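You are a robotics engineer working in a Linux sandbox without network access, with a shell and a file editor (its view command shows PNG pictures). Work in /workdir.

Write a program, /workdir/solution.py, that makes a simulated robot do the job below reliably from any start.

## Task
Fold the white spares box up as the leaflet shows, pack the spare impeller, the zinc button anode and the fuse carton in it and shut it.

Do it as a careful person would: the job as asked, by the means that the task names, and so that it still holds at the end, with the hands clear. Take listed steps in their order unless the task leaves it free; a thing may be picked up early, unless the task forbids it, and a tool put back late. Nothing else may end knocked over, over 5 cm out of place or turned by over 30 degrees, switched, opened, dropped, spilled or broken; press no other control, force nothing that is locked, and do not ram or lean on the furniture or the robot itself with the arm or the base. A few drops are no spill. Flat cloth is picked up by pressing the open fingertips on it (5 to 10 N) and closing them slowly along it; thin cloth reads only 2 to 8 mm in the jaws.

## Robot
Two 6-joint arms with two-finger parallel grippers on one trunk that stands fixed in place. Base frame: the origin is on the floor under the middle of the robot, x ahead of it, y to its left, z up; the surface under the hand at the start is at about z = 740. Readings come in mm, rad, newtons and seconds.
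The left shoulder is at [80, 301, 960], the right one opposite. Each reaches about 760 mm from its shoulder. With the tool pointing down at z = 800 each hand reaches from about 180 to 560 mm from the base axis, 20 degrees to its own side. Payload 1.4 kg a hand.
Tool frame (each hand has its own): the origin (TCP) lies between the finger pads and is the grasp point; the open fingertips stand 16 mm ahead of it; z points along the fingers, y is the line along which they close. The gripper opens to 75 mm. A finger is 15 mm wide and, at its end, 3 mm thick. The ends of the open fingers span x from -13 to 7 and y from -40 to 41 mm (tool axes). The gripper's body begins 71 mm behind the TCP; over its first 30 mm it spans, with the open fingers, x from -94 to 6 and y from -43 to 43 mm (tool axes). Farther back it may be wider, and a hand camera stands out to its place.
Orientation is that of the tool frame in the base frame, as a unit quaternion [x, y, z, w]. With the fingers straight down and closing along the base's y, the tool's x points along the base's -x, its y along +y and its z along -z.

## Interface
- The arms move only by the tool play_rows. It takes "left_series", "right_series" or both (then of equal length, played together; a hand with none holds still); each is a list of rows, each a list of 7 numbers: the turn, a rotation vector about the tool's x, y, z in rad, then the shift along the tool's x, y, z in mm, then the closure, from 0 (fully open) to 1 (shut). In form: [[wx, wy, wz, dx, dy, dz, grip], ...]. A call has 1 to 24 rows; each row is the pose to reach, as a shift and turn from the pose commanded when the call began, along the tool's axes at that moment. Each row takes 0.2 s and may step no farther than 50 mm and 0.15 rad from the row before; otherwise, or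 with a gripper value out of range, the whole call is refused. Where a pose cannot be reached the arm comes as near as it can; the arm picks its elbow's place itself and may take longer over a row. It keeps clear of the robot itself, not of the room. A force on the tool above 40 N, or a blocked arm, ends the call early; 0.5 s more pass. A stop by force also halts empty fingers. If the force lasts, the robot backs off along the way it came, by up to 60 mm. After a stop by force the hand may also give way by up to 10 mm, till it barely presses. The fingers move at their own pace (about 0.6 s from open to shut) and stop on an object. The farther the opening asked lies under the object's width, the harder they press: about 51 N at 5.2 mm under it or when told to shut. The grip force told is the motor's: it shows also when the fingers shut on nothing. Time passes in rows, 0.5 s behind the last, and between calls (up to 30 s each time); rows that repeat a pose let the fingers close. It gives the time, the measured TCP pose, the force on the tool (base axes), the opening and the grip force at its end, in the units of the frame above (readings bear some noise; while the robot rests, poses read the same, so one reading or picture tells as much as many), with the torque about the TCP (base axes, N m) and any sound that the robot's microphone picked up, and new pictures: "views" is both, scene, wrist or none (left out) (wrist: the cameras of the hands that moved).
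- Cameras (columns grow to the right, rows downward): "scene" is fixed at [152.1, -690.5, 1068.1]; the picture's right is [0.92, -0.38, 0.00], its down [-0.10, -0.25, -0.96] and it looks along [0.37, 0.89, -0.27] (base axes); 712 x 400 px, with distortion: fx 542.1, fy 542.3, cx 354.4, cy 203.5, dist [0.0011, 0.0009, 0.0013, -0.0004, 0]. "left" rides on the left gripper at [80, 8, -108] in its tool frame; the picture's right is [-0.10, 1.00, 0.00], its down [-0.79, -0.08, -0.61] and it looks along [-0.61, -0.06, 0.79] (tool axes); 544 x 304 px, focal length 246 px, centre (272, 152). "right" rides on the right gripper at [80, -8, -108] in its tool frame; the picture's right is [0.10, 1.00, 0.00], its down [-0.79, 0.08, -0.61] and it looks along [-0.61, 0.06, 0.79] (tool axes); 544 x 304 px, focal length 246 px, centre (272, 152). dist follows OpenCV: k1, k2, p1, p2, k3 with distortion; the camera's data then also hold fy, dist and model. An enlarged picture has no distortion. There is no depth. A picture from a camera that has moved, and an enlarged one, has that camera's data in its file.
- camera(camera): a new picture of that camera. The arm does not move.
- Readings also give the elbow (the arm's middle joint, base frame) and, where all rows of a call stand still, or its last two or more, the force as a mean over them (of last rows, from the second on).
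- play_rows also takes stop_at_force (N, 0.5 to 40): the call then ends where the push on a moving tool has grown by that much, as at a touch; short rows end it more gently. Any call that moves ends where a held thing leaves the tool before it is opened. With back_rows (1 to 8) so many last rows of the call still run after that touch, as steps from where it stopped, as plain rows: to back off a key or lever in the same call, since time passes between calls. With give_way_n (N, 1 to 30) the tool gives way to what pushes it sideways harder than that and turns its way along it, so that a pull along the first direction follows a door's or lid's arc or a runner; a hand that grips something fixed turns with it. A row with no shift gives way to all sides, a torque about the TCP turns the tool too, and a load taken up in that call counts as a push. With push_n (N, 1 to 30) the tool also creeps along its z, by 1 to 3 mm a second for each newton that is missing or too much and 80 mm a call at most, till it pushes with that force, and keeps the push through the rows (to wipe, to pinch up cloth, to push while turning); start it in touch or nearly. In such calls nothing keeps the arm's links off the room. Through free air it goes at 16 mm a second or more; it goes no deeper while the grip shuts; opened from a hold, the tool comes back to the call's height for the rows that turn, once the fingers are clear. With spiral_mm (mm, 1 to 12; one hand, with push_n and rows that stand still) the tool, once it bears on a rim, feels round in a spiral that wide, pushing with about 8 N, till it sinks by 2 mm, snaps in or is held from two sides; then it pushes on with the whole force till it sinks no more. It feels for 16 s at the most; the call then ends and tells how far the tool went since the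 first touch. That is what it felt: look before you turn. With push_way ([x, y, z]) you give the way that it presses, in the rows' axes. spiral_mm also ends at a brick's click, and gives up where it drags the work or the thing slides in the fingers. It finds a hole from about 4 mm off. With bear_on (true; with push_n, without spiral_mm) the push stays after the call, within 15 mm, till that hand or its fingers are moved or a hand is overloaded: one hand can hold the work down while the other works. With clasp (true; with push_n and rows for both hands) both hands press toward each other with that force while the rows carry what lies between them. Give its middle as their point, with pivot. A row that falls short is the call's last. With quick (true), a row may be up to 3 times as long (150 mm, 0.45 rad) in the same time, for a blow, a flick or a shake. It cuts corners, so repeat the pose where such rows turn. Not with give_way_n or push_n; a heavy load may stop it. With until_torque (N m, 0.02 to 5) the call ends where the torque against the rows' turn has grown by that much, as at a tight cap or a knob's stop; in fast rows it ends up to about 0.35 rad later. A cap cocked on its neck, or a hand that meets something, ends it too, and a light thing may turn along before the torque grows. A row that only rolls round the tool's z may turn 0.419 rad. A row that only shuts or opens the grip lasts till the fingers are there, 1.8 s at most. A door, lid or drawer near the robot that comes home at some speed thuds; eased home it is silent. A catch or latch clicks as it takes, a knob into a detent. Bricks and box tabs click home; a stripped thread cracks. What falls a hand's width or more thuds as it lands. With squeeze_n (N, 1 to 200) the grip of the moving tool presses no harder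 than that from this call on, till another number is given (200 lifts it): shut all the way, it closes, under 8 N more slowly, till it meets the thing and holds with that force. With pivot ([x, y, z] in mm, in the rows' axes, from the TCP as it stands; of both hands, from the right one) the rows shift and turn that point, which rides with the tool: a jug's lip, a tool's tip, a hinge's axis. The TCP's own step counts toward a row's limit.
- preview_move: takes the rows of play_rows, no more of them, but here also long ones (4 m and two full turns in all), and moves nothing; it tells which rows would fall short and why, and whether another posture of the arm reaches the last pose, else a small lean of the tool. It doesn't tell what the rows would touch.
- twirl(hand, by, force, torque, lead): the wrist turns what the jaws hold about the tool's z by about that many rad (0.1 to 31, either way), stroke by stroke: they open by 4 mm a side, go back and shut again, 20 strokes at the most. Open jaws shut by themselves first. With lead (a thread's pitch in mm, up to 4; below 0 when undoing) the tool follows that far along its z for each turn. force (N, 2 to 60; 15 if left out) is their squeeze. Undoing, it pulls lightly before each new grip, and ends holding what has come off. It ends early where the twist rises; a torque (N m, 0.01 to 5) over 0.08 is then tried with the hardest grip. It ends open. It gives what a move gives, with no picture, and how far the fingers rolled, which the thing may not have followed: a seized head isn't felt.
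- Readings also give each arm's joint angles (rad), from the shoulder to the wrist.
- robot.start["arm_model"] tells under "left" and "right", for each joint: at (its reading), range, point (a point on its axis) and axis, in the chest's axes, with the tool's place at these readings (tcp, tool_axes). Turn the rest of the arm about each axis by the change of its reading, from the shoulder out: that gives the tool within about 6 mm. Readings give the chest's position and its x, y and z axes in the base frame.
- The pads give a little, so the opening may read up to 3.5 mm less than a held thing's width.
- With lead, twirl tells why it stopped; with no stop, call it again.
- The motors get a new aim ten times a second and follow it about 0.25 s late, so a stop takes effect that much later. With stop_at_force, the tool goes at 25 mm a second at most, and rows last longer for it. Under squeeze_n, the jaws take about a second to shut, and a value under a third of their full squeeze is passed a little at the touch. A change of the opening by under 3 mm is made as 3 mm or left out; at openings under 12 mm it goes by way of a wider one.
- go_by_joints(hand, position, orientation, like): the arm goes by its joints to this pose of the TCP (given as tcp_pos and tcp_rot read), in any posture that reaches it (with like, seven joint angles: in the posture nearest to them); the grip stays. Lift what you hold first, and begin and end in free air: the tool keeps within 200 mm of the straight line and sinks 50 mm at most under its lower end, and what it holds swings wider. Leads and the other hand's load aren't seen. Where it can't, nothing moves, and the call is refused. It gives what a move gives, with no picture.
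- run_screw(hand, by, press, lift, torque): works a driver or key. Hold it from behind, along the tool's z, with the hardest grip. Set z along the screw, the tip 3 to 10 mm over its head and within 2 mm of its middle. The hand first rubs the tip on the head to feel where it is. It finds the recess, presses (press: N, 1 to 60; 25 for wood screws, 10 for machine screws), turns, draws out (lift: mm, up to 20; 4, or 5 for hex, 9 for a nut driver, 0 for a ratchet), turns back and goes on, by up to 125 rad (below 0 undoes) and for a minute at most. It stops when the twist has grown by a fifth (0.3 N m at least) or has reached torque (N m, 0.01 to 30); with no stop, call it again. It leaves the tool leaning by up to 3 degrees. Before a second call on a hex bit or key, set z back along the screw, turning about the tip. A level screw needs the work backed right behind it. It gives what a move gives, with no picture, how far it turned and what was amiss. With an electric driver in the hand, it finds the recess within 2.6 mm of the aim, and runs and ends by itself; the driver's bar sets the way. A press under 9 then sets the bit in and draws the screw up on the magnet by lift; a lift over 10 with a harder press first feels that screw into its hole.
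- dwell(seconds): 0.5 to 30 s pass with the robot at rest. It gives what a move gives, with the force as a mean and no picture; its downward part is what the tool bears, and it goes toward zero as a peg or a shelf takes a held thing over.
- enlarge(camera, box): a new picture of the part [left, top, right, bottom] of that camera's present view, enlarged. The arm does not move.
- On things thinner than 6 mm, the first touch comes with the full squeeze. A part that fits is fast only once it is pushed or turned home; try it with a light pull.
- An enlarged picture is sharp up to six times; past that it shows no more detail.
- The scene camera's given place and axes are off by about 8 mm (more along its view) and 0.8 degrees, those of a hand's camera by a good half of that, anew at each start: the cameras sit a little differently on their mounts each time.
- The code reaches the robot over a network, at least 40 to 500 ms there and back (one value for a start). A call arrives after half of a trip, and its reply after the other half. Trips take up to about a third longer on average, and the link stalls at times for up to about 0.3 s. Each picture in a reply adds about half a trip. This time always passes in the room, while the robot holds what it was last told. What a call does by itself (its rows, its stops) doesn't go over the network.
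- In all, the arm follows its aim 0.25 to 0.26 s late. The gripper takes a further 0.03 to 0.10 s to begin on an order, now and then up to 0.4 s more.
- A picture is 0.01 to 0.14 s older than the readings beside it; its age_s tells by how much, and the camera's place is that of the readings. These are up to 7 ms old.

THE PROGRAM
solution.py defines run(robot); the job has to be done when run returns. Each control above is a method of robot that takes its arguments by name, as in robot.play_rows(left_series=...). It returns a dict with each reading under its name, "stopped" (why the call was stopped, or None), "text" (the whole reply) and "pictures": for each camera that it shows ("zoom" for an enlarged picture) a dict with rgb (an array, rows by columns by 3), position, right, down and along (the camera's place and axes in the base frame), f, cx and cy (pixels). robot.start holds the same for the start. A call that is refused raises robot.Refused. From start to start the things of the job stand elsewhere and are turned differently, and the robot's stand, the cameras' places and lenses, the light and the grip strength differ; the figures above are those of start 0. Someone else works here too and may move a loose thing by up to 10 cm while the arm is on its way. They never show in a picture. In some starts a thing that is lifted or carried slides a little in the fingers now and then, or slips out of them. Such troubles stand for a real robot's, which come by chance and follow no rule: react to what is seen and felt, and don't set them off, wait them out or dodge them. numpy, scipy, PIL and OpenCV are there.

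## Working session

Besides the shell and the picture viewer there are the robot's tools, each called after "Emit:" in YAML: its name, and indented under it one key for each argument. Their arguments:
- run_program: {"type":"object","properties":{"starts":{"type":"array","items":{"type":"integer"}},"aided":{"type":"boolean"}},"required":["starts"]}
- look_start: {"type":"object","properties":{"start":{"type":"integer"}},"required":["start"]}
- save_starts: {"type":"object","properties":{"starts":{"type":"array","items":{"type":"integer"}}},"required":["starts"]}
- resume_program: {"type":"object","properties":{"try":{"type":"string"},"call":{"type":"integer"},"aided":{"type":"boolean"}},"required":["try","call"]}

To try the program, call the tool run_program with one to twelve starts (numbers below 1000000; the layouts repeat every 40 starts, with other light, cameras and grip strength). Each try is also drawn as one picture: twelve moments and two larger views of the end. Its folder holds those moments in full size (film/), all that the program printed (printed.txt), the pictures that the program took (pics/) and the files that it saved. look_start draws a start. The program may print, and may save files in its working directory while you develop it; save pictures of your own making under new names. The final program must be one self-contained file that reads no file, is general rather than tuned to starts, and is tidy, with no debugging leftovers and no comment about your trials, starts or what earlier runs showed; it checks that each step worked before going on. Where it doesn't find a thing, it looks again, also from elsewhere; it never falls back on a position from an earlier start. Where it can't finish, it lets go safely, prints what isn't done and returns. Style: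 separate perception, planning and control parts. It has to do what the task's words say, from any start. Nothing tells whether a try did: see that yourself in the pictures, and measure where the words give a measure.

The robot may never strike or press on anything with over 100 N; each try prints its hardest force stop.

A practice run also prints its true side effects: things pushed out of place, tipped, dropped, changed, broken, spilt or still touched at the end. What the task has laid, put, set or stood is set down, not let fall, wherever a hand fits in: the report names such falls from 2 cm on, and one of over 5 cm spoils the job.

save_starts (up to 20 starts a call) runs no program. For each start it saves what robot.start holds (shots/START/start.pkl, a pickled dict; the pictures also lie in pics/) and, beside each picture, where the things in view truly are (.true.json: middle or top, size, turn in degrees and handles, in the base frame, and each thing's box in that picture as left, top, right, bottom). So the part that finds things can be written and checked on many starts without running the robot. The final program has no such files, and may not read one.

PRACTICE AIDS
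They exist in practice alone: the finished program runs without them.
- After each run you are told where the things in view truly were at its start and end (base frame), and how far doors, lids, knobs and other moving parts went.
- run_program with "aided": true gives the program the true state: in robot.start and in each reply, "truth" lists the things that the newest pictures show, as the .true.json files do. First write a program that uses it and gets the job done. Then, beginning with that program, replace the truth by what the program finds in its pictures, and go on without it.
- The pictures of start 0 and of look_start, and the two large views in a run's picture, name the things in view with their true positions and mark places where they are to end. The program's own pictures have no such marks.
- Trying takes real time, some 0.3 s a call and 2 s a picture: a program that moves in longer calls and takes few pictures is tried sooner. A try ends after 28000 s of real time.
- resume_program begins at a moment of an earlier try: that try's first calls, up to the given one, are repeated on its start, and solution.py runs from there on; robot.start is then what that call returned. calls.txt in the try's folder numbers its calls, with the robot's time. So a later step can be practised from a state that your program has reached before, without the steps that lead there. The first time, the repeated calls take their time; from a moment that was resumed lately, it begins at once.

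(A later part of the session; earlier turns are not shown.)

```bash
cd /workdir && cat src/f_control.py src/g_job.py
```

```text
# =============================================================================
# Control
# =============================================================================

SHUT, OPEN = 1.0, 0.0
NO_PUSH = np.zeros(3)
DRAG = np.radians([0.2, 0.45, 0.35, 0.3, 0.3, 0.3])  # how far friction leaves each joint behind


def closure(width):
    return float(np.clip(1 - width / OPENING, 0, 1))


class Aim:
    """What a hand is to do: its true pose, the force its tip exerts, and its closure."""

    def __init__(self, T, push=NO_PUSH, grip=None):
        self.T, self.push, self.grip = T, np.asarray(push, float), grip


class Arms:
    """Moves the hands to true poses, and keeps track of what the motors were told."""

    def __init__(self, robot):
        self.robot, self.reply = robot, robot.start
        self.model = {h: ArmModel(h, robot.start) for h in HANDS}
        self.told = {h: self.joints(h) for h in HANDS}
        self.wanted = {h: self.joints(h) for h in HANDS}
        self.push = {h: NO_PUSH for h in HANDS}
        self.grip = {h: closure(self.width(h)) for h in HANDS}
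        self.trim = {h: np.zeros(6) for h in HANDS}
        self.lead = {h: np.zeros(6) for h in HANDS}
        self.scene_fix = np.eye(4)
        self.stopped = None

    def joints(self, hand):
        return joints_read(hand, self.reply)

    def width(self, hand):
        return self.reply[hand + "_grip_width"]

    def at(self, hand):
        """The true pose of the tool."""
        return self.model[hand].tool(self.joints(hand))

    def goal(self, hand):
        """The true pose that the tool is to have."""
        return self.model[hand].tool(self.wanted[hand])

    def felt(self, hand):
        """The force that the fingertip exerts, from how far the soft joints have given way."""
        give = self.told[hand] - self.trim[hand] - self.joints(hand)
        spring = tip_jacobian(hand, self.joints(hand)).T / STIFFNESS[:, None]
        return np.linalg.lstsq(spring / DRAG[:, None], give / DRAG, rcond=None)[0]

    def orders(self, hand, rows):
        """Motor angles for rows of (joints, push, closure), allowing for the joints' give and friction."""
        lead, before, out = self.lead[hand], self.wanted[hand], []
        for q, push, _ in rows:
            lead, before = np.clip(lead + 4 * (q - before), -DRAG, DRAG), q
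            give = tip_jacobian(hand, q).T @ push / STIFFNESS if push.any() else 0.0
            out.append((np.clip(q + self.trim[hand] + lead + give, JOINT_LOW + 0.004, JOINT_HIGH - 0.004), lead))
        return out

    def play(self, series, **options):
        """Play {hand: [(joints, push, closure)]}; False if it ended short."""
        length = max(map(len, series.values()))
        series = {h: rows + rows[-1:] * (length - len(rows)) for h, rows in series.items()}
        size = -(-length // -(-length // 24))
        for first in range(0, length, size):
            part = {h: rows[first:first + size] for h, rows in series.items()}
            orders, arguments = {h: self.orders(h, rows) for h, rows in part.items()}, {}
            for hand, rows in part.items():
                back = inverse(forward(hand, self.told[hand]))
                steps = [(back @ forward(hand, q), row[2]) for (q, _), row in zip(orders[hand], rows)]
                arguments[hand + "_series"] = [[*map(float, spin_of(D[:3, :3])), *map(float, D[:3, 3]), float(grip)]
                                               for D, grip in steps]
            self.reply = self.robot.play_rows(**arguments, **options)
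            self.stopped = self.reply["stopped"]
            short = [h for h in part if f"{h} hand out of reach" in self.reply["text"]]
            for hand, rows in part.items():
                self.told[hand], self.lead[hand] = orders[hand][-1]
                self.wanted[hand], self.push[hand], self.grip[hand] = rows[-1]
            for hand in HANDS if self.stopped else short:
                self.told[hand] = self.wanted[hand] = self.joints(hand)
                self.push[hand], self.lead[hand] = NO_PUSH, np.zeros(6)
            if self.stopped or short:
                self.stopped = self.stopped or "out of reach"
                return False
        return True

    def line(self, hand, aims, step):
        """Rows along straight lines through the aims (plain poses mean no push)."""
        here, push, grip, rows = self.goal(hand), self.push[hand], self.grip[hand], []
        for aim in aims:
            aim = aim if isinstance(aim, Aim) else Aim(aim)
            grip = grip if aim.grip is None else aim.grip
            distance, angle = gap(here, aim.T)
            change = np.linalg.norm(aim.push - push)
            count = int(max(1, np.ceil(distance / step + change / 3), np.ceil(angle / min(6.0, 2 + step / 2) + change / 3)))
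            for s in np.arange(1, count + 1) / count:
                rows.append((self.model[hand].joints_for(blend(here, aim.T, s))[0], push + s * (aim.push - push), grip))
            here, push = aim.T, aim.push
        return rows

    def move(self, ways, step=30.0, **options):
        return self.play({h: self.line(h, w, step) for h, w in ways.items()}, **options)

    def swing(self, routes, grips=None):
        """Go through lists of joint angles, straight in the joints."""
        series = {}
        for hand, route in routes.items():
            grip = (grips or {}).get(hand, self.grip[hand])
            here, series[hand] = self.wanted[hand], []
            for q in route:
                count = 1
                while True:
                    way = [here + (q - here) * k / count for k in range(count + 1)]
                    poses = [forward(hand, k) for k in way]
                    if all(d < 38 and a < 6.5 for d, a in map(gap, poses, poses[1:])):
                        break
                    count += 1 + count // 5
                series[hand] += [(k, NO_PUSH, grip) for k in way[1:]]
                here = q
        return self.play(series)

    def settle(self, *hands, within=1.0, tries=3):
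        """Trim the orders until the tools in free air truly are where they should be."""
        for _ in range(tries):
            off = [h for h in hands if gap(self.at(h), self.goal(h))[0] > within]
            if not off:
                return
            for hand in off:
                self.trim[hand] = np.clip(self.trim[hand] + 0.9 * (self.wanted[hand] - self.joints(hand)), -0.03, 0.03)
            self.play({h: [(self.wanted[h], self.push[h], self.grip[h])] * 2 for h in off})

    def picture(self, camera, box=None):
        """A new picture, with the camera's true pose."""
        if box is None:
            picture = Picture(self.robot.camera(camera=camera)["pictures"][camera])
        else:
            picture = Picture(self.robot.enlarge(camera=camera, box=[int(b) for b in box])["pictures"]["zoom"])
        if camera == "scene":
            picture.pose = self.scene_fix @ picture.pose
        else:
            picture.joints = self.joints(camera)
            picture.pose = self.at(camera) @ self.model[camera].camera_mount()
        return picture

# =============================================================================
# The job
# =============================================================================

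KEEP = 0.6  # the part of its deepest fold that a crease keeps once it has been held
HOLD_TIME = 14.0


def pinch_pose(panel, point, prefer, face, depth=6.0):
    """The tool pose that has this point of a panel between the pads, pointing as nearly as it can along prefer."""
    normal = panel[:3, 2]
    z = unit(prefer - normal * (prefer @ normal))
    return placed(axes(z, face * np.cross(normal, z)), (0, 0, depth), carry(panel, [*point, CARD / 2]))


class Job(Layout):
    def __init__(self, arms, place, angles=None):
        super().__init__(place)
        self.arms, self.angles = arms, dict(angles or {})
        self.touching = ()

    def travel(self, hand, q, grip=None):
        """Take a hand through free air to these joint angles."""
        arms, other = self.arms, opposite(hand)
        grip = arms.grip[hand] if grip is None else grip
        width = OPENING * (1 - min(grip, arms.grip[hand]))
        way, score = self.route(arms.model[hand], arms.wanted[hand], q, width, (arms.at(other), arms.width(other)))
        if score < 0:
            print("tight route", hand, round(score, 1))
        arms.swing({hand: way}, {hand: grip})

    def reach(self, hand, T, grip, by=25.0):
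        """Come to a pose in free air, along the fingers for the last part."""
        self.travel(hand, self.arms.model[hand].joints_for(backed(T, by))[0], grip)
        self.arms.move({hand: [T]}, 15)

    def park(self, hand):
        self.travel(hand, PARK[hand])

    def hold_floor(self, hand, v=40.0, lean=35.0, force=18.0):
        own = 1 if hand == self.front_hand else -1
        T = placed(self.tilt(own * self.v, 0, lean * own), (6, 0, 16), self.spot(0, own * v, CARD))
        self.reach(hand, shifted(T, 8 * Z), SHUT)
        self.touching = ("floor", "front", "back")
        self.arms.move({hand: [T, Aim(T, -force * Z)]}, 5)

    def let_go_floor(self, hand):
        T = self.arms.goal(hand)
        self.arms.move({hand: [T, shifted(T, 10 * Z)]}, 8)

    def raise_side(self, sign, top=154.0):
        arms, hand = self.arms, self.front_hand
        side, ear = "side" + ends(sign), "front ear" + ends(sign)
        self.touching = (side, ear)
        out, v, width = sign * self.place[:3, 0], self.v, 40.0
        inward = -20 if sign == self.far else 20
        camera = -self.u
        first = self.tilt(camera, inward, 8)
        pad = (6 * np.sign(-first[2, 0]), width / 2 * np.sign(first[:, 1] @ v), 16)

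        def at_edge(r, angle, lean):
            hinge = carry(self.place, (sign * 124, -EAR_HINGE, 0))
            return placed(self.tilt(camera, inward, lean), pad, hinge + r * (cosd(angle) * v + sind(angle) * Z))

        start = at_edge(EAR + 9, 0, 8)
        self.reach(hand, shifted(start, 10 * Z), closure(width))
        arms.move({hand: [shifted(start, 3 * Z), Aim(start, -2 * Z), Aim(at_edge(EAR, 0, 8), -2 * Z - v),
                          Aim(at_edge(EAR - 2, 0, 8), -2 * Z - 4 * v)]}, 5)
        arms.move({hand: [Aim(at_edge(EAR - 3, k, 8 - k / 2), -4 * (cosd(k) * v + sind(k) * Z)
                              + min(0.05 * k, 1) * (cosd(k) * Z - sind(k) * v)) for k in range(4, 33, 4)]}, 4)
        arms.move({hand: [at_edge(EAR, 32, -8), at_edge(EAR + 14, 28, 0), at_edge(EAR + 14, 10, 25)]}, 8)
        arms.move({hand: [shifted(at_edge(r, 0, 30), 1.5 * Z) for r in (EAR + 12, EAR - 5)]
                   + [at_edge(r, k, 30) for r, k in ((52, 5), (50, 15), (47, 28), (43, 45), (40, 60))]}, 5)

        def held(angle, bend, torque=0.0):
            lean = np.interp(angle, [0, 90], [20, 12])
            prefer = unit(-Z + np.tan(np.radians(lean)) * out - 0.3 * v)
            rot = pinch_pose(self.panel(ear, **{side: angle, ear: max(bend, -13)}), (0, 0), prefer, self.far)[:3, :3]
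            T = placed(rot, (0, 0, 6), carry(self.panel(ear, **{side: angle, ear: bend}), (sign * 128, -119, CARD / 2)))
            arm = carry(T, (0, 0, 6)) - carry(self.place, (sign * HALF_X, 0, CARD / 2))
            arm -= v * (arm @ v)
            return Aim(T, torque * np.cross(sign * v, arm) / (arm @ arm))

        T = held(0, 60).T
        arms.move({hand: [Aim(T, grip=closure(12)), Aim(T, grip=SHUT), T, T]}, 8, squeeze_n=20)
        self.note("pinched", hand)
        arms.move({hand: [held(k, 60, min(260, 13 * k)) for k in range(10, 81, 10)]}, 8)
        arms.move({hand: [held(85, k, 130) for k in (45, 30, 15, 0, -5)]}, 8)
        self.note("straight", hand)
        arms.move({hand: [held(k, np.interp(k, [110, 155], [-3, -25]), np.interp(k, [130, 150], [180, 280]))
                          for k in np.linspace(95, top, 7)]}, 8)
        arms.robot.dwell(seconds=HOLD_TIME)
        self.note("over", hand)
        rest = KEEP * top
        arms.move({hand: [held(k, np.interp(k, [110, 155], [0, -25])) for k in np.linspace(top - 10, rest, 5)]}, 10)
        T = held(rest, 0).T
        arms.move({hand: [Aim(T, grip=closure(22)), T, backed(T, 45)]}, 12)
        self.angles.update({side: rest, ear: 0})

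    def press_side(self, sign, top=153.0):
        """Bend a standing side far inward with a fingertip, so that it stays upright when let go."""
        arms, hand, side = self.arms, self.front_hand, "side" + ends(sign)
        self.touching = (side,)
        out = sign * self.place[:3, 0]
        rot = self.tilt(self.v, 0, 25)

        def pressing(angle, torque=0.0, radius=42.0):
            point = self.spot(0, 40, CARD / 2) + HALF_X * out + radius * (cosd(angle) * out + sind(angle) * Z)
            normal = sind(angle) * out - cosd(angle) * Z
            T = placed(rot, (6, 0, 16), point + CARD / 2 * normal + 3 * sind(angle) * out)
            return Aim(T, -torque / radius * unit(normal + 0.2 * Z * (angle > 115)))

        begin = self.angles[side]
        self.reach(hand, shifted(pressing(begin).T, 16 * out), SHUT)
        arms.move({hand: [pressing(k, np.interp(k, [begin, 130, 136, 148], [0, 190, 220, 380]))
                          for k in np.linspace(begin, top, 9)]}, 8)
        self.note("over", hand)
        arms.robot.dwell(seconds=HOLD_TIME)
        self.note("held", hand)
        arms.move({hand: [pressing(k) for k in np.linspace(top - 8, 85, 5)] + [shifted(pressing(85).T, 10 * out)]}, 10)
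        self.angles[side] = KEEP * top

    def fold_ear(self, end, sign, top=146.0):
        arms, hand = self.arms, self.front_hand if end == "front" else self.lid_hand
        side, ear = "side" + ends(sign), f"{end} ear{ends(sign)}"
        self.touching = (ear,)
        along = -1 if end == "front" else 1
        point = (sign * 140, along * (EAR_HINGE + 43))
        self.angles[side] = 89.0

        def held(angle):
            P = self.panel(ear, **{ear: max(angle, 0 if sign == self.far else 25)})
            x = P[:3, 1] * along * (1 if sign == self.far else -1)
            return placed(axes(-sign * P[:3, 0], x), (0, 0, 6), carry(self.panel(ear, **{ear: angle}), [*point, CARD / 2]))

        begin = self.angles.get(ear, 0)
        self.reach(hand, backed(held(begin), 35), closure(34))
        T = held(max(begin, 30))
        arms.move({hand: [held(begin), Aim(T, grip=closure(12)), T, Aim(T, grip=SHUT), T, T]}, 12, squeeze_n=25)
        self.note("pinched", hand)
        arms.move({hand: [held(k) for k in np.linspace(max(begin, 30), top, 12)[1:]]}, 10)
        arms.robot.dwell(seconds=HOLD_TIME)
        self.note("over", hand)
        rest = KEEP * top
        T = held(rest)
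        arms.move({hand: [held(k) for k in np.linspace(top, rest, 6)[1:]] + [Aim(T, grip=closure(20)), T, backed(T, 40)]}, 10)
        self.angles[ear] = rest

    def pad(self, out, radius, angle, lean, width=40.0, finger=1, hinge=(HALF_Y, 0.0)):
        """The pose with one fingertip on an arc about an end wall's crease: the outer (1) or inner (-1) finger."""
        rot = self.tilt(-self.u, 0, lean * out)
        tip = (0, finger * (width / 2 + (finger < 0) * 3) * np.sign(rot[:, 1] @ self.v) * out, 16)
        return placed(rot, tip, self.spot(0, out * (hinge[0] + radius * cosd(angle)), hinge[1] + radius * sind(angle)))

    def pry(self, hand, out, length, force, torque):
        """Lift a flat end of the blank by the friction of a pad on its edge."""
        arms, d = self.arms, out * self.v
        start = self.pad(out, length + 9, 0, 8)
        self.reach(hand, shifted(start, 10 * Z), closure(40))
        arms.move({hand: [shifted(start, 3 * Z), Aim(start, -2 * Z), Aim(self.pad(out, length, 0, 8), -2 * Z - d),
                          Aim(self.pad(out, length - 2, 0, 8), -2 * Z - force * d)]}, 5)
        self.note("pressed", hand)

        def lifted(k):
            push = min(force, torque / (length * sind(k)))
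            return Aim(self.pad(out, length - np.interp(k, [0, 24, 40], [3, 5, 6]), k, np.interp(k, [0, 12, 24, 40], [8, 3, 3, 12])),
                       push * (0.15 * Z - d))

        arms.move({hand: [lifted(k) for k in np.arange(3, 40, 3)]}, 5)
        self.note("lifted", hand)

    def raise_front(self):
        arms, hand = self.arms, self.front_hand
        self.touching = ("front", "top", "inner")
        self.pry(hand, 1, 111.5, 7, 270)
        arms.move({hand: [Aim(self.pad(1, r, k, lean), -2 * self.v)
                          for r, k, lean in ((100, 45, 18), (95, 55, 20), (92, 65, 20), (92, 75, 20), (92, 86, 20))]}, 6)
        self.note("up", hand)
        arms.move({hand: [self.pad(1, 95, k, 20) for k in (75, 60, 45)] + [shifted(self.pad(1, 95, 42, 20), 50 * Z)]}, 10)

    def front_grip(self, tip=0.0):
        """The pose that has the front wall between the pads, with the tray tipped forward by so much."""
        T = placed(self.tilt(-self.u), TIP, self.spot(0, 73.2, 22))
        return about(self.spot(0, 78, 0), turn(np.cross(Z, self.v), tip)) @ T

    def hold_front(self):
        hand, T = self.front_hand, self.front_grip()
        self.touching = ("front", "top", "inner")
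        self.reach(hand, T, closure(32), 55)
        self.arms.move({hand: [Aim(T, grip=SHUT), T, T, T, Aim(T, -8 * Z)]}, squeeze_n=200)

    def lid_grip(self, back, lid):
        P = self.panel("lid", back=back, lid=lid)
        return placed(axes(-P[:3, 1], -self.u), TIP, carry(P, (0, HALF_Y + WALL + LID - 18, CARD / 2)))

    def raise_lid(self):
        arms, hand = self.arms, self.lid_hand
        self.touching = ("lid", "flap", "front", "top", "inner")
        self.reach(hand, self.pad(-1, 285, 3, 45, 70), closure(70))
        arms.move({self.front_hand: [Aim(self.front_grip(k), -4 * Z) for k in (3, 6)]}, 5)
        self.note("tipped", hand)
        arms.move({hand: [self.pad(-1, 260, 2.5, 45, 70), self.pad(-1, 222, 3, 45, 70)]}, 10)
        arms.move({self.front_hand: [Aim(self.front_grip(k), -8 * Z) for k in (3, -1)]}, 5)
        self.note("hooked", hand)
        arms.move({hand: [self.pad(-1, r, k, 45, 70) for r, k in ((220, 10), (216, 20), (210, 30), (205, 38), (178, 39))]}, 12)
        T = self.lid_grip(33, 12)
        arms.move({hand: [Aim(T, grip=closure(20)), Aim(T, grip=SHUT), T, T]}, 12)
        self.note("pinched", hand)
        arms.move({hand: [self.lid_grip(k, np.interp(k, [33, 60], [12, 0])) for k in np.linspace(40, 94, 9)]}, 12)
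        self.note("up", hand)
        arms.robot.dwell(seconds=HOLD_TIME)
        self.note("held", hand)
        T = self.lid_grip(41, 20)
        arms.move({hand: [self.lid_grip(*k) for k in ((80, 8), (70, 22), (58, 38), (50, 52), (48, 52), (44, 35))]
                   + [T, Aim(T, grip=closure(30)), T, backed(T, 85)]}, 20)

    def move_tray(self, place):
        hand, before = self.front_hand, self.front_grip()
        self.set_place(place)
        T = self.front_grip()
        self.arms.move({hand: [before, T, T, Aim(T, -8 * Z)]}, 10)

    def fold_wing(self, sign, top=150.0):
        arms, hand, wing = self.arms, self.lid_hand, "wing" + ends(sign)
        self.touching = (wing, "front", "top", "inner")
        slant, least = (5, 0) if sign == self.far else (15, 22)

        def held(angle):
            P = self.panel(wing, **{wing: max(angle, least)})
            rot = axes(-cosd(slant) * P[:3, 1] - sind(slant) * sign * P[:3, 0], -sign * P[:3, 0])
            return placed(rot, (0, 0, 6), carry(self.panel(wing, **{wing: angle}), (sign * (WING_HINGE + 36), 241, CARD / 2)))

        begin = self.angles.get(wing, 0)
        self.reach(hand, backed(held(begin), 25), closure(34), 15)
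        T = held(max(begin, least))
        arms.move({hand: [held(begin), Aim(T, grip=closure(14)), T, Aim(T, grip=SHUT), T, T]}, 12, squeeze_n=200)
        self.note("pinched", hand)
        for part in np.array_split(np.linspace(max(begin, least), top, 13)[1:], 3):
            arms.move({hand: [held(k) for k in part]}, 10)
            self.note(part[-1], hand)
        arms.robot.dwell(seconds=HOLD_TIME)
        self.note("held", hand)
        rest = KEEP * top
        T = held(rest)
        arms.move({hand: [held(k) for k in np.linspace(top, rest, 6)[1:]] + [Aim(T, grip=closure(22)), T, backed(T, 45)]}, 10)
        self.angles[wing] = rest
```

```bash
cd /workdir && cat dev/common.py dev/mock.py dev/lib.py b.sh; for f in e1 e6 e9 e10 e11; do echo "#### $f"; cat dev/$f.py; done
```

```text
import pickle, os, time
np.set_printoptions(precision=1, suppress=True, linewidth=200)
def truth(arms):
    return {t['name'].replace('white spares box','').strip():t for t in arms.reply.get('truth',[])}
def tr(arms,refresh=False):
    if refresh:
        r=arms.robot.camera(camera='scene'); arms.reply=dict(arms.reply,truth=r.get('truth',[]))
    T=truth(arms); b=T.get('',{})
    return f"box{b.get('centre')} {b.get('yaw')} t{b.get('tilt')} "+' '.join(f"{''.join(w[0] for w in k.split()) if k!='lid' else k}={t['now']:.0f}" for k,t in sorted(T.items()) if abs(t.get('now',0))>0.9)
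def st(arms,h,B=None):
    T=arms.at(h); G=arms.goal(h); p=carry(T,TIP); e=p-carry(G,TIP); F=arms.felt(h)
    if B is not None: p=carry(inverse(B),p); e=e@B[:3,:3]; F=F@B[:3,:3]
    return f"{h[0]} tip{p} e{e} a{gap(T,G)[1]:.1f} F{F} w{arms.width(h):.1f}"+(f" STOP {arms.stopped[:80]}" if arms.stopped else '')+''.join(' '+l for l in arms.reply['text'].split('\n') if 'sound' in l or 'heard' in l or 'click' in l)
def zoom(arms,P,half):
    p=arms.scene0; u,z=p.project(P); k=half*p.focal[0]/z
    return arms.picture('scene',[max(0,u[0]-k*1.78),max(0,u[1]-k),min(711,u[0]+k*1.78),min(399,u[1]+k)])
def tip_pose(tip,R): return pose(R,np.asarray(tip,float)-R@TIP)
def dump(arms,name,**extra):
    d={k:v for k,v in arms.__dict__.items() if k not in('robot','reply','model','scene0')}
    d['model']={h:m.__dict__ for h,m in arms.model.items()}; d['scene0']=arms.scene0.__dict__; d['extra']=extra
    d['calls']=arms.robot.calls; pickle.dump(d,open(name+'.pkl','wb')); print('DUMP',name,arms.robot.calls)
def restore(robot,path):
    d=pickle.load(open(path,'rb')); a=Arms.__new__(Arms); ex=d.pop('extra'); a.__dict__.update(d); a.robot=Counted(robot,d.get('calls',47)); a.reply=robot.start
    if 'aim' in d:
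        a.told={h:solve_arm(h,a.aim[h])[0] for h in HANDS}; a.wanted=dict(a.told); a.push={h:NO_PUSH for h in HANDS}; a.trim={h:np.zeros(6) for h in HANDS}; a.lead=dict(a.trim); del a.aim
    a.model={}
    for h,m in d['model'].items(): a.model[h]=ArmModel.__new__(ArmModel); a.model[h].__dict__.update(m)
    a.scene0=Picture.__new__(Picture); a.scene0.__dict__.update(d['scene0'])
    return a,ex
PARK={h:np.array([SIDE[h]*0.9,0.0,1.6,1.4,0,0]) for h in HANDS}
def orient(cam_az,lean_az=0,lean=0):
    """tool x towards azimuth cam_az, then hand leaning (top) towards lean_az"""
    d=np.array([cosd(lean_az),sind(lean_az),0]); return turn(np.cross(Z,d),lean)@axes(-Z,[cosd(cam_az),sind(cam_az),0])
def goto(a,ts,grips=None,up=70):
    r={}
    for h,T in ts.items():
        G=a.goal(h); q,room=a.model[h].joints_for(shifted(T,up*Z))
        if room<0 or a.model[h].joints_for(T)[1]<0: print('ROOM',h,room,a.model[h].joints_for(T))
        r[h]=[q]
    a.swing(r,grips)

class Counted:
    def __init__(s,robot,calls=0): s.inner=robot; s.calls=calls; s.start=robot.start; s.Refused=robot.Refused; s.truth=robot.start.get('truth',[])
    def __getattr__(s,n):
        f=getattr(s.inner,n)
        def g(**k):
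            s.calls+=1; r=f(**k); s.truth=r.get('truth',s.truth)
            for l in r.get('text','').split('\n'):
                if l and not re.match(r'(clock|left_|right_|chest|left joints|right joints)',l) and n not in('camera','enlarge'): print('  TEXT',s.calls,l[:160])
            return r
        return g
LOG=[]
_play=Arms.play
def _logged(self,series,**o):
    r=_play(self,series,**o); LOG.append(dict(reply={k:v for k,v in self.reply.items() if k not in('pictures','truth')},told=dict(self.told),wanted=dict(self.wanted),lead=dict(self.lead),trim=dict(self.trim),push=dict(self.push),call=self.robot.calls))
    if self.stopped: print('!!',self.robot.calls,self.stopped[:100],[l[:200] for l in self.reply['text'].split('\n') if 'out of reach' in l])
    return r
Arms.play=_logged
def savelog(): pickle.dump(LOG,open('log.pkl','wb'))
CENTRES={'':('floor',(0,0)),'right back ear':('back ear+',(123,102.6)),'left back ear':('back ear-',(-123,102.6)),'right lid wing':('wing+',(112.3,204.6)),'left lid wing':('wing-',(-112.3,204.6)),'back wall':('back',(0,103.2)),'right side':('side+',(123.1,0)),'left side':('side-',(-123.1,0)),'lid':('lid',(0,201.3)),'inner wall':('inner',(0,-162.5)),'wall top':('top',(0,-133.1)),'front wall':('front',(0,-103.2)),'lid flap':('flap',(0,294.7)),'right front ear':('front ear+',(123,-102.5)),'left front ear':('front ear-',(-123,-102.5))}
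class Truth:
    """true box state, mapped into the calibrated world"""
    def __init__(s,a,B=None,W=None,ang=None):
        s.a=a; s.B=B; s.ang=dict(ang or {}); s.W=np.eye(4) if W is None else W
        s.get()
        if W is None: s.W=B@inverse(s.B); s.B=B
    def get(s,cams=('scene',)):
        for c in cams:
            s.a.robot.camera(camera=c)
            T={t['name'].replace('white spares box','').strip():t for t in s.a.robot.truth}
            s.fresh=set()
            for k,t in T.items():
                if 'now' in t: s.ang[CENTRES[k][0]]=t['now']; s.fresh.add(CENTRES[k][0])
            seen=[(CENTRES[k],t['centre']) for k,t in T.items() if k in CENTRES]
            free=[n for n in('back','lid','side+','side-','front','top') if n not in s.fresh]
            if len(seen)>2:
                B0=inverse(s.W)@s.B; x0=np.r_[B0[:2,3],yaw_of(B0),[s.ang.get(n,0) for n in free]]
                def f(x):
                    P=panel_poses(on_table(*x[:3]),{**s.ang,**dict(zip(free,x[3:]))})
                    return np.r_[np.concatenate([carry(P[n],[*c,1.5])-q for (n,c),q in seen]),0.05*(x-x0)]
                x=least_squares(f,x0).x; s.B=s.W@on_table(*x[:3]); s.ang.update(zip(free,map(float,x[3:])))
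            s.T=T
        return s
    def __str__(s):
        return f"[{s.B[0,3]:.0f} {s.B[1,3]:.0f} {yaw_of(s.B):.1f} t{s.T.get('',{}).get('tilt')}] "+' '.join(f"{k.replace(' ear','E')}={v:.0f}{'' if k in s.fresh else '?'}" for k,v in sorted(s.ang.items()) if abs(v)>.9)
def hold_point(T,pt): return lambda p: pose(T,np.asarray(p,float)-T@np.asarray(pt,float))
def check(a,h,T,width,B,ang,skip=(),other=None,leaf=495):
    """clearances of a pose"""
    f,p=[carry(T,k) for k in hand_points(width)]; P=panel_poses(B,ang); c,r=arm_balls(h,T); al=np.vstack([f,p])
    o={'room':100*a.model[h].joints_for(T)[1],'beam':min(box_distance(al,*BEAM).min(),(box_distance(c,*BEAM)-r).min())-18,'table':p[:,2].min()-740,'ftab':f[:,2].min()-740+10,
       'leaf':min((leaf+.57*(al[:,2]-740)-al[:,0]).min()*.87-5,((leaf+.57*(c[:,2]-740)-c[:,0])*.87-r).min())}
    for n in PANELS:
        o[n]=min(panel_distance(n,P[n],p).min(),99 if n in skip else panel_distance(n,P[n],f).min()+3)
    if other is not None:
        g='left' if h=='right' else 'right'; o['hands']=hands_apart({h:T,g:other},{h:width,g:0})-15
    return o
def worst(os,lim=8):
    w={}
    for i,o in enumerate(os):
        for k,v in o.items():
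            if v<lim and v<w.get(k,(1e9,))[0]: w[k]=(round(float(v)),i)
    return w
def leaning(az,lean): return -np.array([sind(lean)*cosd(az),sind(lean)*sind(az),cosd(lean)])
def dense_finger():
    P=[]
    for z in np.arange(16,-58,-1.5):
        far=np.interp(-z,[-16,0,21,32,41,47],[-6,-19,-40,-56,-75,-95]); th=np.interp(-z,[-16,10,50],[3,6,22.5])
        P+=[(x,y,z) for x in np.linspace(far,6.5,int((6.5-far)/8)+2) for y in(-th,th)]
    return np.array(P)
DF=dense_finger()
def touch_pose(name,P,pt,face,R,off=0):
    """shut fingers touching the face (+1 inner, -1 outer) with the tip over pt"""
    m=face*P[:3,2]; T=tip_pose(carry(P,[*pt,1.5]),R); p=carry(inverse(P)@T,DF); k=inside(PANELS[name][3],p,0.5)
    d=1.5-(face*(p[k,2]-1.5)).min(); return shifted(T,(d+off)*m),m
MOCK=os.getcwd().startswith('/tmp/mock')
JOB=[None]; WARN={}
def _look(self,cams=('scene',)):
    if MOCK: return
    t=self.t; t.ang=dict(self.angles); t.get(cams); self.angles=dict(t.ang); self.set_place(t.B)
def _note(self,m,h=None):
    if MOCK: return
    keep=dict(self.angles); t=self.t; t.get((h,) if h else ('scene',))
    e=''
    if h:
        a=self.arms; M=np.column_stack([self.u,self.v,Z]); p=carry(a.at(h),TIP)
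        e=f"{h[0]} {(p-self.place[:3,3])@M} e{(p-carry(a.goal(h),TIP))@M} F{a.felt(h)@M} w{a.width(h):.1f}"
    print(' ',m,e,f"[{t.B[0,3]:.0f} {t.B[1,3]:.0f} {yaw_of(t.B):.1f} t{t.T.get('',{}).get('tilt')}]",' '.join(f"{k.replace(' ear','E').replace('front','f').replace('back','b')}={v:.0f}" for k,v in sorted(t.ang.items()) if k in t.fresh and abs(v-keep.get(k,0))>1.5))
Job.look=_look; Job.note=_note
_play2=Arms.play
def _checked(self,series,**o):
    j=JOB[0]
    if j is not None and MOCK:
        for h,rows in series.items():
            g='left' if h=='right' else 'right'
            for i,(q,push,grip) in enumerate(rows):
                if i%2 and i<len(rows)-1: continue
                oth=self.model[g].tool(series[g][min(i,len(series[g])-1)][0]) if g in series else self.goal(g)
                c=check(self,h,self.model[h].tool(q),75*(1-grip),j.place,j.angles,(),oth,LEAF[0])
                c['room']=min(c['room'],100*(q-JOINT_LOW).min(),100*(JOINT_HIGH-q).min())
                for k,v in c.items():
                    if k not in j.touching and v<6 and v<WARN.get(k,(1e9,))[0]: WARN[k]=(round(float(v)),h[0],self.robot.calls+1,i)
    r=_play2(self,series,**o)
    return r
import re
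LEAF=[540]
Arms.play=_checked
def step(j,name,f,*a,save=False,**k):
    WARN.clear(); c0=j.arms.robot.calls; f(*a,**k); j.look(('scene',))
    print(name,a,f"calls {c0}-{j.arms.robot.calls}",dict(WARN) if MOCK else j.t)
    if save: dump(j.arms,save,B=j.place,W=j.t.W,ang=j.angles)
def resume(robot,path):
    a,ex=restore(robot,path); j=Job(a,ex['B'],ex.get('ang')); j.t=Truth(a,ex['B'],ex.get('W'),ex.get('ang')); JOB[0]=j; j.angles=j.angles if MOCK else dict(j.t.ang); j.leaflet=on_table(LEAF[0],50,0); return j

def fine(j,m,h,names):
    if MOCK: return
    t=j.t; t.get((h,)); a=j.arms; M=np.column_stack([j.u,j.v,Z]); p=carry(a.at(h),TIP)
    print(' ',m,f"{(p-j.place[:3,3])@M} F{a.felt(h)@M} w{a.width(h):.1f} g{a.reply.get(h+'_gripper_force',0):.0f} [{t.B[0,3]:.0f} {t.B[1,3]:.0f} t{t.T.get('',{}).get('tilt')}]",' '.join(f"{t.ang.get(k,0):.1f}{'' if k in t.fresh else '?'}" for k in names))
"""kinematic dry run: python3 dev/mock.py START"""
import sys,pickle,os,json,numpy as np
os.makedirs('/tmp/mock',exist_ok=True); os.chdir('/tmp/mock')
G={'__name__':'sol'}; exec(compile(open('/workdir/solution.py').read(),'solution.py','exec'),G)
s=int(sys.argv[1]); start=pickle.load(open(f'/workdir/shots/{s}/start.pkl','rb'))
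start['truth']=json.load(open(f'/workdir/shots/{s}/pics/000_scene.true.json'))['things']
class Refused(Exception): pass
class M:
    Refused=Refused
    def __init__(m): m.start=start; m.r=dict(start); m.aim={h:G['forward'](h,G['joints_read'](h,start)) for h in G['HANDS']}
    def put(m,h,T):
        q,room=G['solve_arm'](h,T); sg=G['SIDE'][h]; m.aim[h]=T
        m.r[h+'_joint angles']=[-sg*q[0],q[1],0,q[2],q[3],np.pi/2+sg*q[4],-sg*q[5]]; return room,q
    def play_rows(m,**k):
        m.r=dict(m.r,stopped=None,text='')
        for h in G['HANDS']:
            rows=k.get(h+'_series')
            if rows:
                A=m.aim[h]; prev=A; assert len(rows)<=24; worst=(9,)
                for r in rows:
                    T=A@G['pose'](G['spin'](r[:3]),r[3:6]); d,a=G['gap'](prev,T); prev=T
                    if d>50 or a>8.59: print('MOCK step too long',h,d,a)
                    room,q=m.put(h,T); worst=min(worst,(room,list(q.round(2))))
                if worst[0]<0: print('MOCK limit',h,worst)
                m.r[h+'_grip_width']=75*(1-rows[-1][6])
        return m.r
    def camera(m,camera): return m.r
    def enlarge(m,camera,box): return dict(m.r,pictures={'zoom':start['pictures'][camera]})
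    def dwell(m,seconds): return m.r
robot=M()
if 'restore' in G:
    old=G['restore']
    def restore(r,path):
        a,ex=old(r,path)
        for h in G['HANDS']: robot.put(h,G['forward'](h,a.told[h]))
        a.reply=robot.r; return a,ex
    G['restore']=restore
G['run'](robot)
import sys,pickle,json,glob,os,numpy as np,cv2
_G={'__name__':'sol'}; exec(compile(''.join(open(f).read() for f in sorted(glob.glob('/workdir/src/[a-z]_*.py'))),'src','exec'),_G); globals().update({k:v for k,v in _G.items() if not k.startswith('__')})
np.set_printoptions(precision=2,suppress=True,linewidth=200)
def start(s): return pickle.load(open(f'/workdir/shots/{s}/start.pkl','rb'))
def things(s):
    T={}
    for f in glob.glob(f'/workdir/shots/{s}/pics/*.true.json'):
        for t in json.load(open(f))['things']: T[t['name'].replace('white spares box','').strip()]=t
    return T
def loadpic(f):
    c=json.load(open(f.replace('.png','.json'))); c['rgb']=cv2.imread(f)[:,:,::-1]; return Picture(c)
#!/bin/bash
cd /workdir; cat src/[a-z]_*.py dev/common.py "$@" > solution.py; python3 -m py_compile solution.py
#### e1
PARK={h:np.array([SIDE[h]*0.9,0.0,1.6,1.4,0,0]) for h in HANDS}
def cal_views(h,B,n,rng):
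    out=[]
    while len(out)<n:
        p=carry(B,[rng.uniform(-70,70),rng.uniform(-150,250),rng.uniform(60,140)])
        az=np.degrees(np.arctan2(p[1]-300*SIDE[h],p[0]-60))
        R=turn(Z,az)@turn(Y,rng.uniform(-50,20))@turn(X,rng.uniform(-35,35))@turn(Z,rng.uniform(-100,100))@DOWN
        T=pose(R,p); cp=carry(T,[80,0,-108]); al=R@[-.61,0,.79]
        if al[2]>-.6 or cp[2]<880 or cp[0]<200: continue
        hit=carry(inverse(B),cp+al*(740-cp[2])/al[2])
        if abs(hit[0])>90 or not -110<hit[1]<240: continue
        pts=carry(T,[[-95,60,-47],[-95,-60,-47],[-44,0,-170],[0,0,16]])
        if pts[:,2].min()<790 or pts[:,0].max()>B[0,3]+150 or pts[:,0].min()<220: continue
        q,room=solve_arm(h,T)
        if room>.12: out.append(q)
    return out
def run(robot):
    a=Arms(robot); a.swing({h:[PARK[h]] for h in HANDS})
    p=a.picture('scene'); B,cam=find_blank(p); a.scene_fix=cam@inverse(p.pose); p.pose=cam; a.scene0=p
    print(B[:3,3],yaw_of(B),tr(a,True))
    rng=np.random.default_rng(0)
    for h in HANDS:
        S=[];pics=[]
        for q in cal_views(h,B,10,rng):
            here=a.aimed_joints(h)
            up=[solve_arm(h,shifted(forward(h,k),30*Z))[0] for k in(here,q)]
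            if not a.swing({h:[up[0],up[1],q,q]}): print(a.reply['text'])
            p=a.picture(h); pics.append(p); f=locate_camera(p,B,40 if len(S)<2 else 14)
            if f:
                print(h,f[2],np.array(gap(f[0],p.pose)))
                S.append((p.joints,f[0],f[1])); a.model[h].calibrate(S)
        tips=find_fingertips(pics,a.model[h].mount); print(a.model[h].calibrate(S,tips),a.model[h].x/ArmModel.SPREAD)
        a.swing({h:[solve_arm(h,shifted(a.aim[h],40*Z))[0],PARK[h]]})
    dump(a,'cal',B=B)
    for h in HANDS:
      for pt in([0,-40,3],[-60,40,3]):
        R=turn(Z,-30*SIDE[h])@turn(Y,-20)@DOWN
        T=tip_pose(carry(B,pt),R)
        a.swing({h:[a.model[h].joints_for(shifted(T,80*Z))[0]]},{h:SHUT}); a.move({h:[shifted(T,10*Z)]}); print(st(a,h,B)); a.settle(h); print(st(a,h,B))
        for dz in(4,0,-3,-6,-10,-14):
            a.move({h:[shifted(T,dz*Z)]*3}); print(dz,st(a,h,B))
        a.move({h:[shifted(T,80*Z)]})
      a.swing({h:[PARK[h]]})
    print(os.getcwd(),os.path.exists('/workdir/NOTES.md'))
#### e6
def front(j):
    F,L=j.front_hand,j.lid_hand; a=j.arms
    j.touching=('inner','front','top')
    step(j,'pry',j.pry,F,1,111.5,7,270)
    def up():
        a.move({F:[Aim(j.pad(1,r,k,l),-2*j.v) for r,k,l in((100,45,18),(95,55,20),(92,65,20),(92,75,20),(92,88,20))]},6); j.note('88',F)
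        a.robot.dwell(seconds=10)
        a.move({F:[j.pad(1,95,k,20) for k in(75,60,48)]+[shifted(j.pad(1,95,45,20),50*Z)]},10)
    step(j,'up',up,save='up')
def run(robot):
    j=resume(robot,'/workdir/runs/007_start35/cal.pkl'); F,L=j.front_hand,j.lid_hand
    step(j,'hold',j.hold_floor,L,35,35,22)
    step(j,'side',j.raise_side,j.far)
    step(j,'side',j.raise_side,-j.far,save='sides')
    j.let_go_floor(L)
    step(j,"hold",j.hold_floor,L,115)
    step(j,'ear',j.fold_ear,'front',j.far)
    step(j,'ear',j.fold_ear,'front',-j.far,save='fears')
    j.let_go_floor(L); j.park(L)
    step(j,'hold',j.hold_floor,F,115)
    step(j,'ear',j.fold_ear,'back',j.far)
    step(j,'ear',j.fold_ear,'back',-j.far,save='ears')
    j.let_go_floor(F); j.park(F)
    step(j,'hold',j.hold_floor,L,58,41)
    front(j)
#### e9
def rollover(j):
    F,L=j.front_hand,j.lid_hand; a=j.arms
    def S(vi,z,lean,down=0,inward=0,vo=None):
        w=60 if vo is None else vo-vi
        rot=j.tilt(-j.u,0,lean); tip=(0,-w/2*np.sign(rot[:,1]@j.v),16)
        return Aim(placed(rot,tip,j.spot(0,vi,z)),-down*Z-inward*j.v,closure(w))
    P=lambda r,k,l,**kw: j.pad(1,r,k,l,width=60,finger=-1,**kw)
    a.move({F:[Aim(P(150,42,25),grip=closure(60)),P(130,27,25),P(100,33,25),P(100,55,25),P(102,75,25),S(72,102,25,0,2)]},10,squeeze_n=40)
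    for k in ((55,97,20,2,2.5),(42,86,15,4,2),(34,73,10,5.5,1),(31,63,5,6,0,88),(31,55,5,7,0,86),(31,48,5,8,0,84),(33,40,5,8,0,82),(37,32,5,6,0,80),(45,24,5,4,0,79),(55,20,3,2,0,78),(64,18,0,0,0,78)):
        A=S(*k)
        a.move({F:[A,A]},5); j.note(k[:2],F)
    T=A.T
    a.move({F:[Aim(T,grip=SHUT)]*4}); j.note('squeeze',F)
    a.move({F:[Aim(T,grip=closure(30))]*4}); j.note('open',F)
def run(robot):
    j=resume(robot,'/workdir/runs/029_start35/sides.pkl'); F,L=j.front_hand,j.lid_hand; a=j.arms
    keep=Job.note; Job.note=lambda *a:None
    j.let_go_floor(L)
    j.hold_floor(L,115)
    step(j,'ear',j.fold_ear,'front',j.far)
    step(j,'ear',j.fold_ear,'front',-j.far)
    j.let_go_floor(L); j.park(L)
    j.hold_floor(F,115)
    step(j,'ear',j.fold_ear,'back',j.far)
    step(j,'ear',j.fold_ear,'back',-j.far)
    j.let_go_floor(F); j.park(F)
    j.hold_floor(L,58,41)
    step(j,'front',j.raise_front,save='up')
    Job.note=keep
    step(j,'over',lambda:rollover(j),save='over')
#### e10
def run(robot):
    j=resume(robot,'/workdir/runs/030_start35/over.pkl'); F,L=j.front_hand,j.lid_hand; a=j.arms
    a.move({L:[Aim(a.goal(L),-20*Z)]})
    j.touching=('inner','front','top')
    def over():
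        S=lambda vi,z,vo=78,push=NO_PUSH:Aim(placed(j.tilt(-j.u),TIP,j.spot(0,(vi+vo)/2,z)),push,closure(vo-vi))
        a.move({F:[S(38,22),S(38,13)]},5,squeeze_n=200); j.note('low',F)
        a.move({F:[S(50,13)]*3},5); j.note('50',F)
        T=S(64,12).T
        a.move({F:[Aim(T,grip=SHUT)]*6}); j.note('squeeze',F); print(a.reply['left_gripper_force'])
        for f in(5,10,15):
            a.move({F:[Aim(T,f*Z)]*3}); j.note(f,F)
        a.move({F:[Aim(a.at(F),grip=closure(30))]*4}); j.note('open',F)
    step(j,'over',over,save='over')
#### e11
def run(robot):
    j=resume(robot,'/workdir/runs/039_start35/lid.pkl'); F,L=j.front_hand,j.lid_hand; a=j.arms
    j.touching=('front','top','inner'); j.angles['back']=39
    step(j,'move',lambda:j.move_tray(on_table(395,110,180)))
    step(j,'wing',j.fold_wing,-j.far,save='wing1')
    step(j,'move',lambda:j.move_tray(on_table(365,110,166)))
    step(j,'wing',j.fold_wing,j.far,save='wings')
```

```bash
cd /workdir && ls runs/040_start35 runs/040_start35/film && cat runs/040_start35/printed.txt && ls runs/040_start35/*.png pics | head -50; cat runs/032_start35/printed.txt | head -40; cat runs/035_start35/printed.txt
```

```text
runs/040_start35:
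calls.txt
film
film.png
pics
printed.txt
solution.py
wing1.pkl
wings.pkl

runs/040_start35/film:
00_696s.png
01_742s.png
02_742s.png
03_751s.png
04_752s.png
05_755s.png
06_755s.png
07_795s.png
08_798s.png
09_838s.png
10_838s.png
11_838s.png
move () calls 322-324 [395 111 -180.0 t0] back=39? backE+=87 backE-=87 front=90 frontE+=90? frontE-=90? inner=91 lid=16 side+=89 side-=89 top=90
  pinched r [-123.8 -164.3  123.6] e[-0.6  1.8 -1.5] F[ 2.6  3.  -3.9] w2.2 [396 110 -179.6 t0] lid=18 wing+=22
  64.66666666666666 r [-105.9 -149.2  133.1] e[ 0.6  2.4 -2.2] F[ 0.2  1.1 -1.6] w2.2 [396 110 -179.6 t0] lid=19 wing+=64
  107.33333333333333 r [ -80.2 -148.   133.5] e[ 2.1  2.2 -2.8] F[-0.2  0.3  1.2] w2.2 [396 110 -179.6 t0] lid=19 wing+=106
  150.0 r [ -61.2 -160.9  124.6] e[ 2.1  1.7 -3.1] F[ 0.6 -0.4  3.2] w2.2 [395 110 179.9 t0] b=36 flap=-9 lid=20 wing+=148
  held r [ -61.2 -160.9  124.6] e[ 2.1  1.7 -3.1] F[ 0.6 -0.4  3.2] w2.2 [395 110 179.9 t0] b=36 flap=-9 lid=19 wing+=148
wing (1,) calls 324-339 [395 110 179.9 t0] back=36 backE+=87 backE-=87 flap=-1 front=90 frontE+=90 frontE-=90? inner=91 lid=16 side+=89 side-=89 top=90 wing+=88
DUMP wing1 339
move () calls 339-341 [366 111 166.0 t0] back=36? backE+=87 backE-=87 flap=-1 front=90 frontE+=90 frontE-=90? inner=91 lid=16 side+=89 side-=89 top=90 wing+=88
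  pinched r [ 122.8 -184.2  107.9] e[-4.3 -2.  -4.5] F[0.6 0.5 1.1] w2.2 [366 109 165.9 t0] lid=23
  50.0 r [ 111.9 -163.9  125. ] e[-2.7 -2.7 -4. ] F[0.5 0.7 0.6] w2.2 [365 109 165.9 t0] lid=19 wing-=48
  100.0 r [  85.5 -157.6  130.1] e[-0.3 -2.5 -3.7] F[0.2 1.3 0.5] w2.2 [365 109 165.7 t0] lid=18 wing-=99
  150.0 r [  62.5 -170.6  121.1] e[ 0.9 -2.  -2. ] F[0.2 1.8 0.2] w2.2 [364 109 165.3 t0] flap=-17 lid=18 wing-=148
  held r [  62.5 -170.6  121.1] e[ 0.9 -2.  -2. ] F[0.2 1.8 0.2] w2.2 [364 109 165.2 t0] b=34 flap=-17 lid=18 wing-=148
wing (-1,) calls 341-355 [364 109 165.4 t0] back=34 backE+=87 backE-=87 flap=-6 front=90 frontE+=90? frontE-=90? inner=91 lid=16 side+=89 side-=89 top=90 wing+=88? wing-=89
DUMP wings 355
runs/040_start35/film.png

pics:
a.png
blank_raw.png
m1.png
  squeeze l [ 0.8 73.2 17.1] e[1.  2.1 5.1] F[ 0.3 -0.1 -2.8] w8.6 [357 42 179.0 t0] inner=110 top=70
  (20, 0, 35.2) l [ 0.8 74.  18. ] e[0.2 0.7 0.9] F[-0.2  0.   0.4] w8.6 [357 42 179.0 t0] inner=110 top=70
  (10, 0, 35.5) l [ 0.8 74.  18. ] e[0.2 0.7 0.9] F[-0.2  0.   0.4] w8.6 [357 42 179.0 t0] inner=110 top=70
  (10, 12, 35.7) l [ 1.4 74.1 16.4] e[ 0.7  0.8 -0.6] F[ -0.2   0.  -10.8] w8.6 [357 42 179.0 t0] inner=110 top=70
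  (20, 20, 35.3) l [ 1.  74.7 15.6] e[ 0.4  1.4 -1.5] F[ -0.3   0.  -18.2] w8.6 [357 42 179.0 t0] inner=110 top=70
  (8, 10, 35.3) l [ 0.7 73.7 17. ] e[ 0.1  0.4 -0.1] F[-0.2  0.1 -8.7] w8.6 [357 42 179.0 t0] inner=110 top=70
  open l [-1.5 74.8 13.4] e[-2.   1.1 -3.6] F[0.2 0.  2.6] w29.7 [357 42 179.0 t0] inner=109 top=70
over () calls 207-224 [357 42 179.0 t0] backE+=87 backE-=87 front=90 frontE+=90? frontE-=90? inner=109 side+=89 side-=89 top=70
DUMP over 224
  TEXT 288 heard: click, click
  3 [-3.6 70.3 56.4] F[ 0.4  0.1 -4.7] w0.0 g30 [358 49 t0] 89.5 80.4 98.7
  8 [-4.1 69.8 55.8] F[ 0.4  0.2 -9.4] w0.0 g29 [358 49 t0] 89.6 80.4 98.7
  14 [-4.6 69.9 55.4] F[  0.3   0.2 -15.1] w0.0 g30 [358 49 t0] 89.5 82.0 97.1
  20 [-5. 69. 54.] F[  0.2   0.3 -21. ] w0.0 g30 [358 49 t0] 89.6 86.7 92.5
  26 [-6.2 69.4 52.4] F[ -0.    0.3 -26.2] w0.0 g30 [358 49 t0] 89.6 89.9 89.4
  32 [-8.7 71.6 48.3] F[ -0.6   0.2 -30.2] w0.0 g30 [358 49 t0] 89.6 90.1 89.1
  off [ 0.5 69.6 98.6] F[-0.1 -0.2  0.1] w0.0 g30 [358 49 t0] 89.5 90.2 89.0
  later [ 0.5 69.6 98.6] F[-0.1 -0.2  0.1] w0.0 g30 [358 49 t0] 89.5 90.2 89.0
over () calls 279-303 [358 49 179.4 t0] backE+=87 backE-=87 front=90 frontE+=90? frontE-=90? inner=89 side+=89 side-=89 top=90
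DUMP over 303
```

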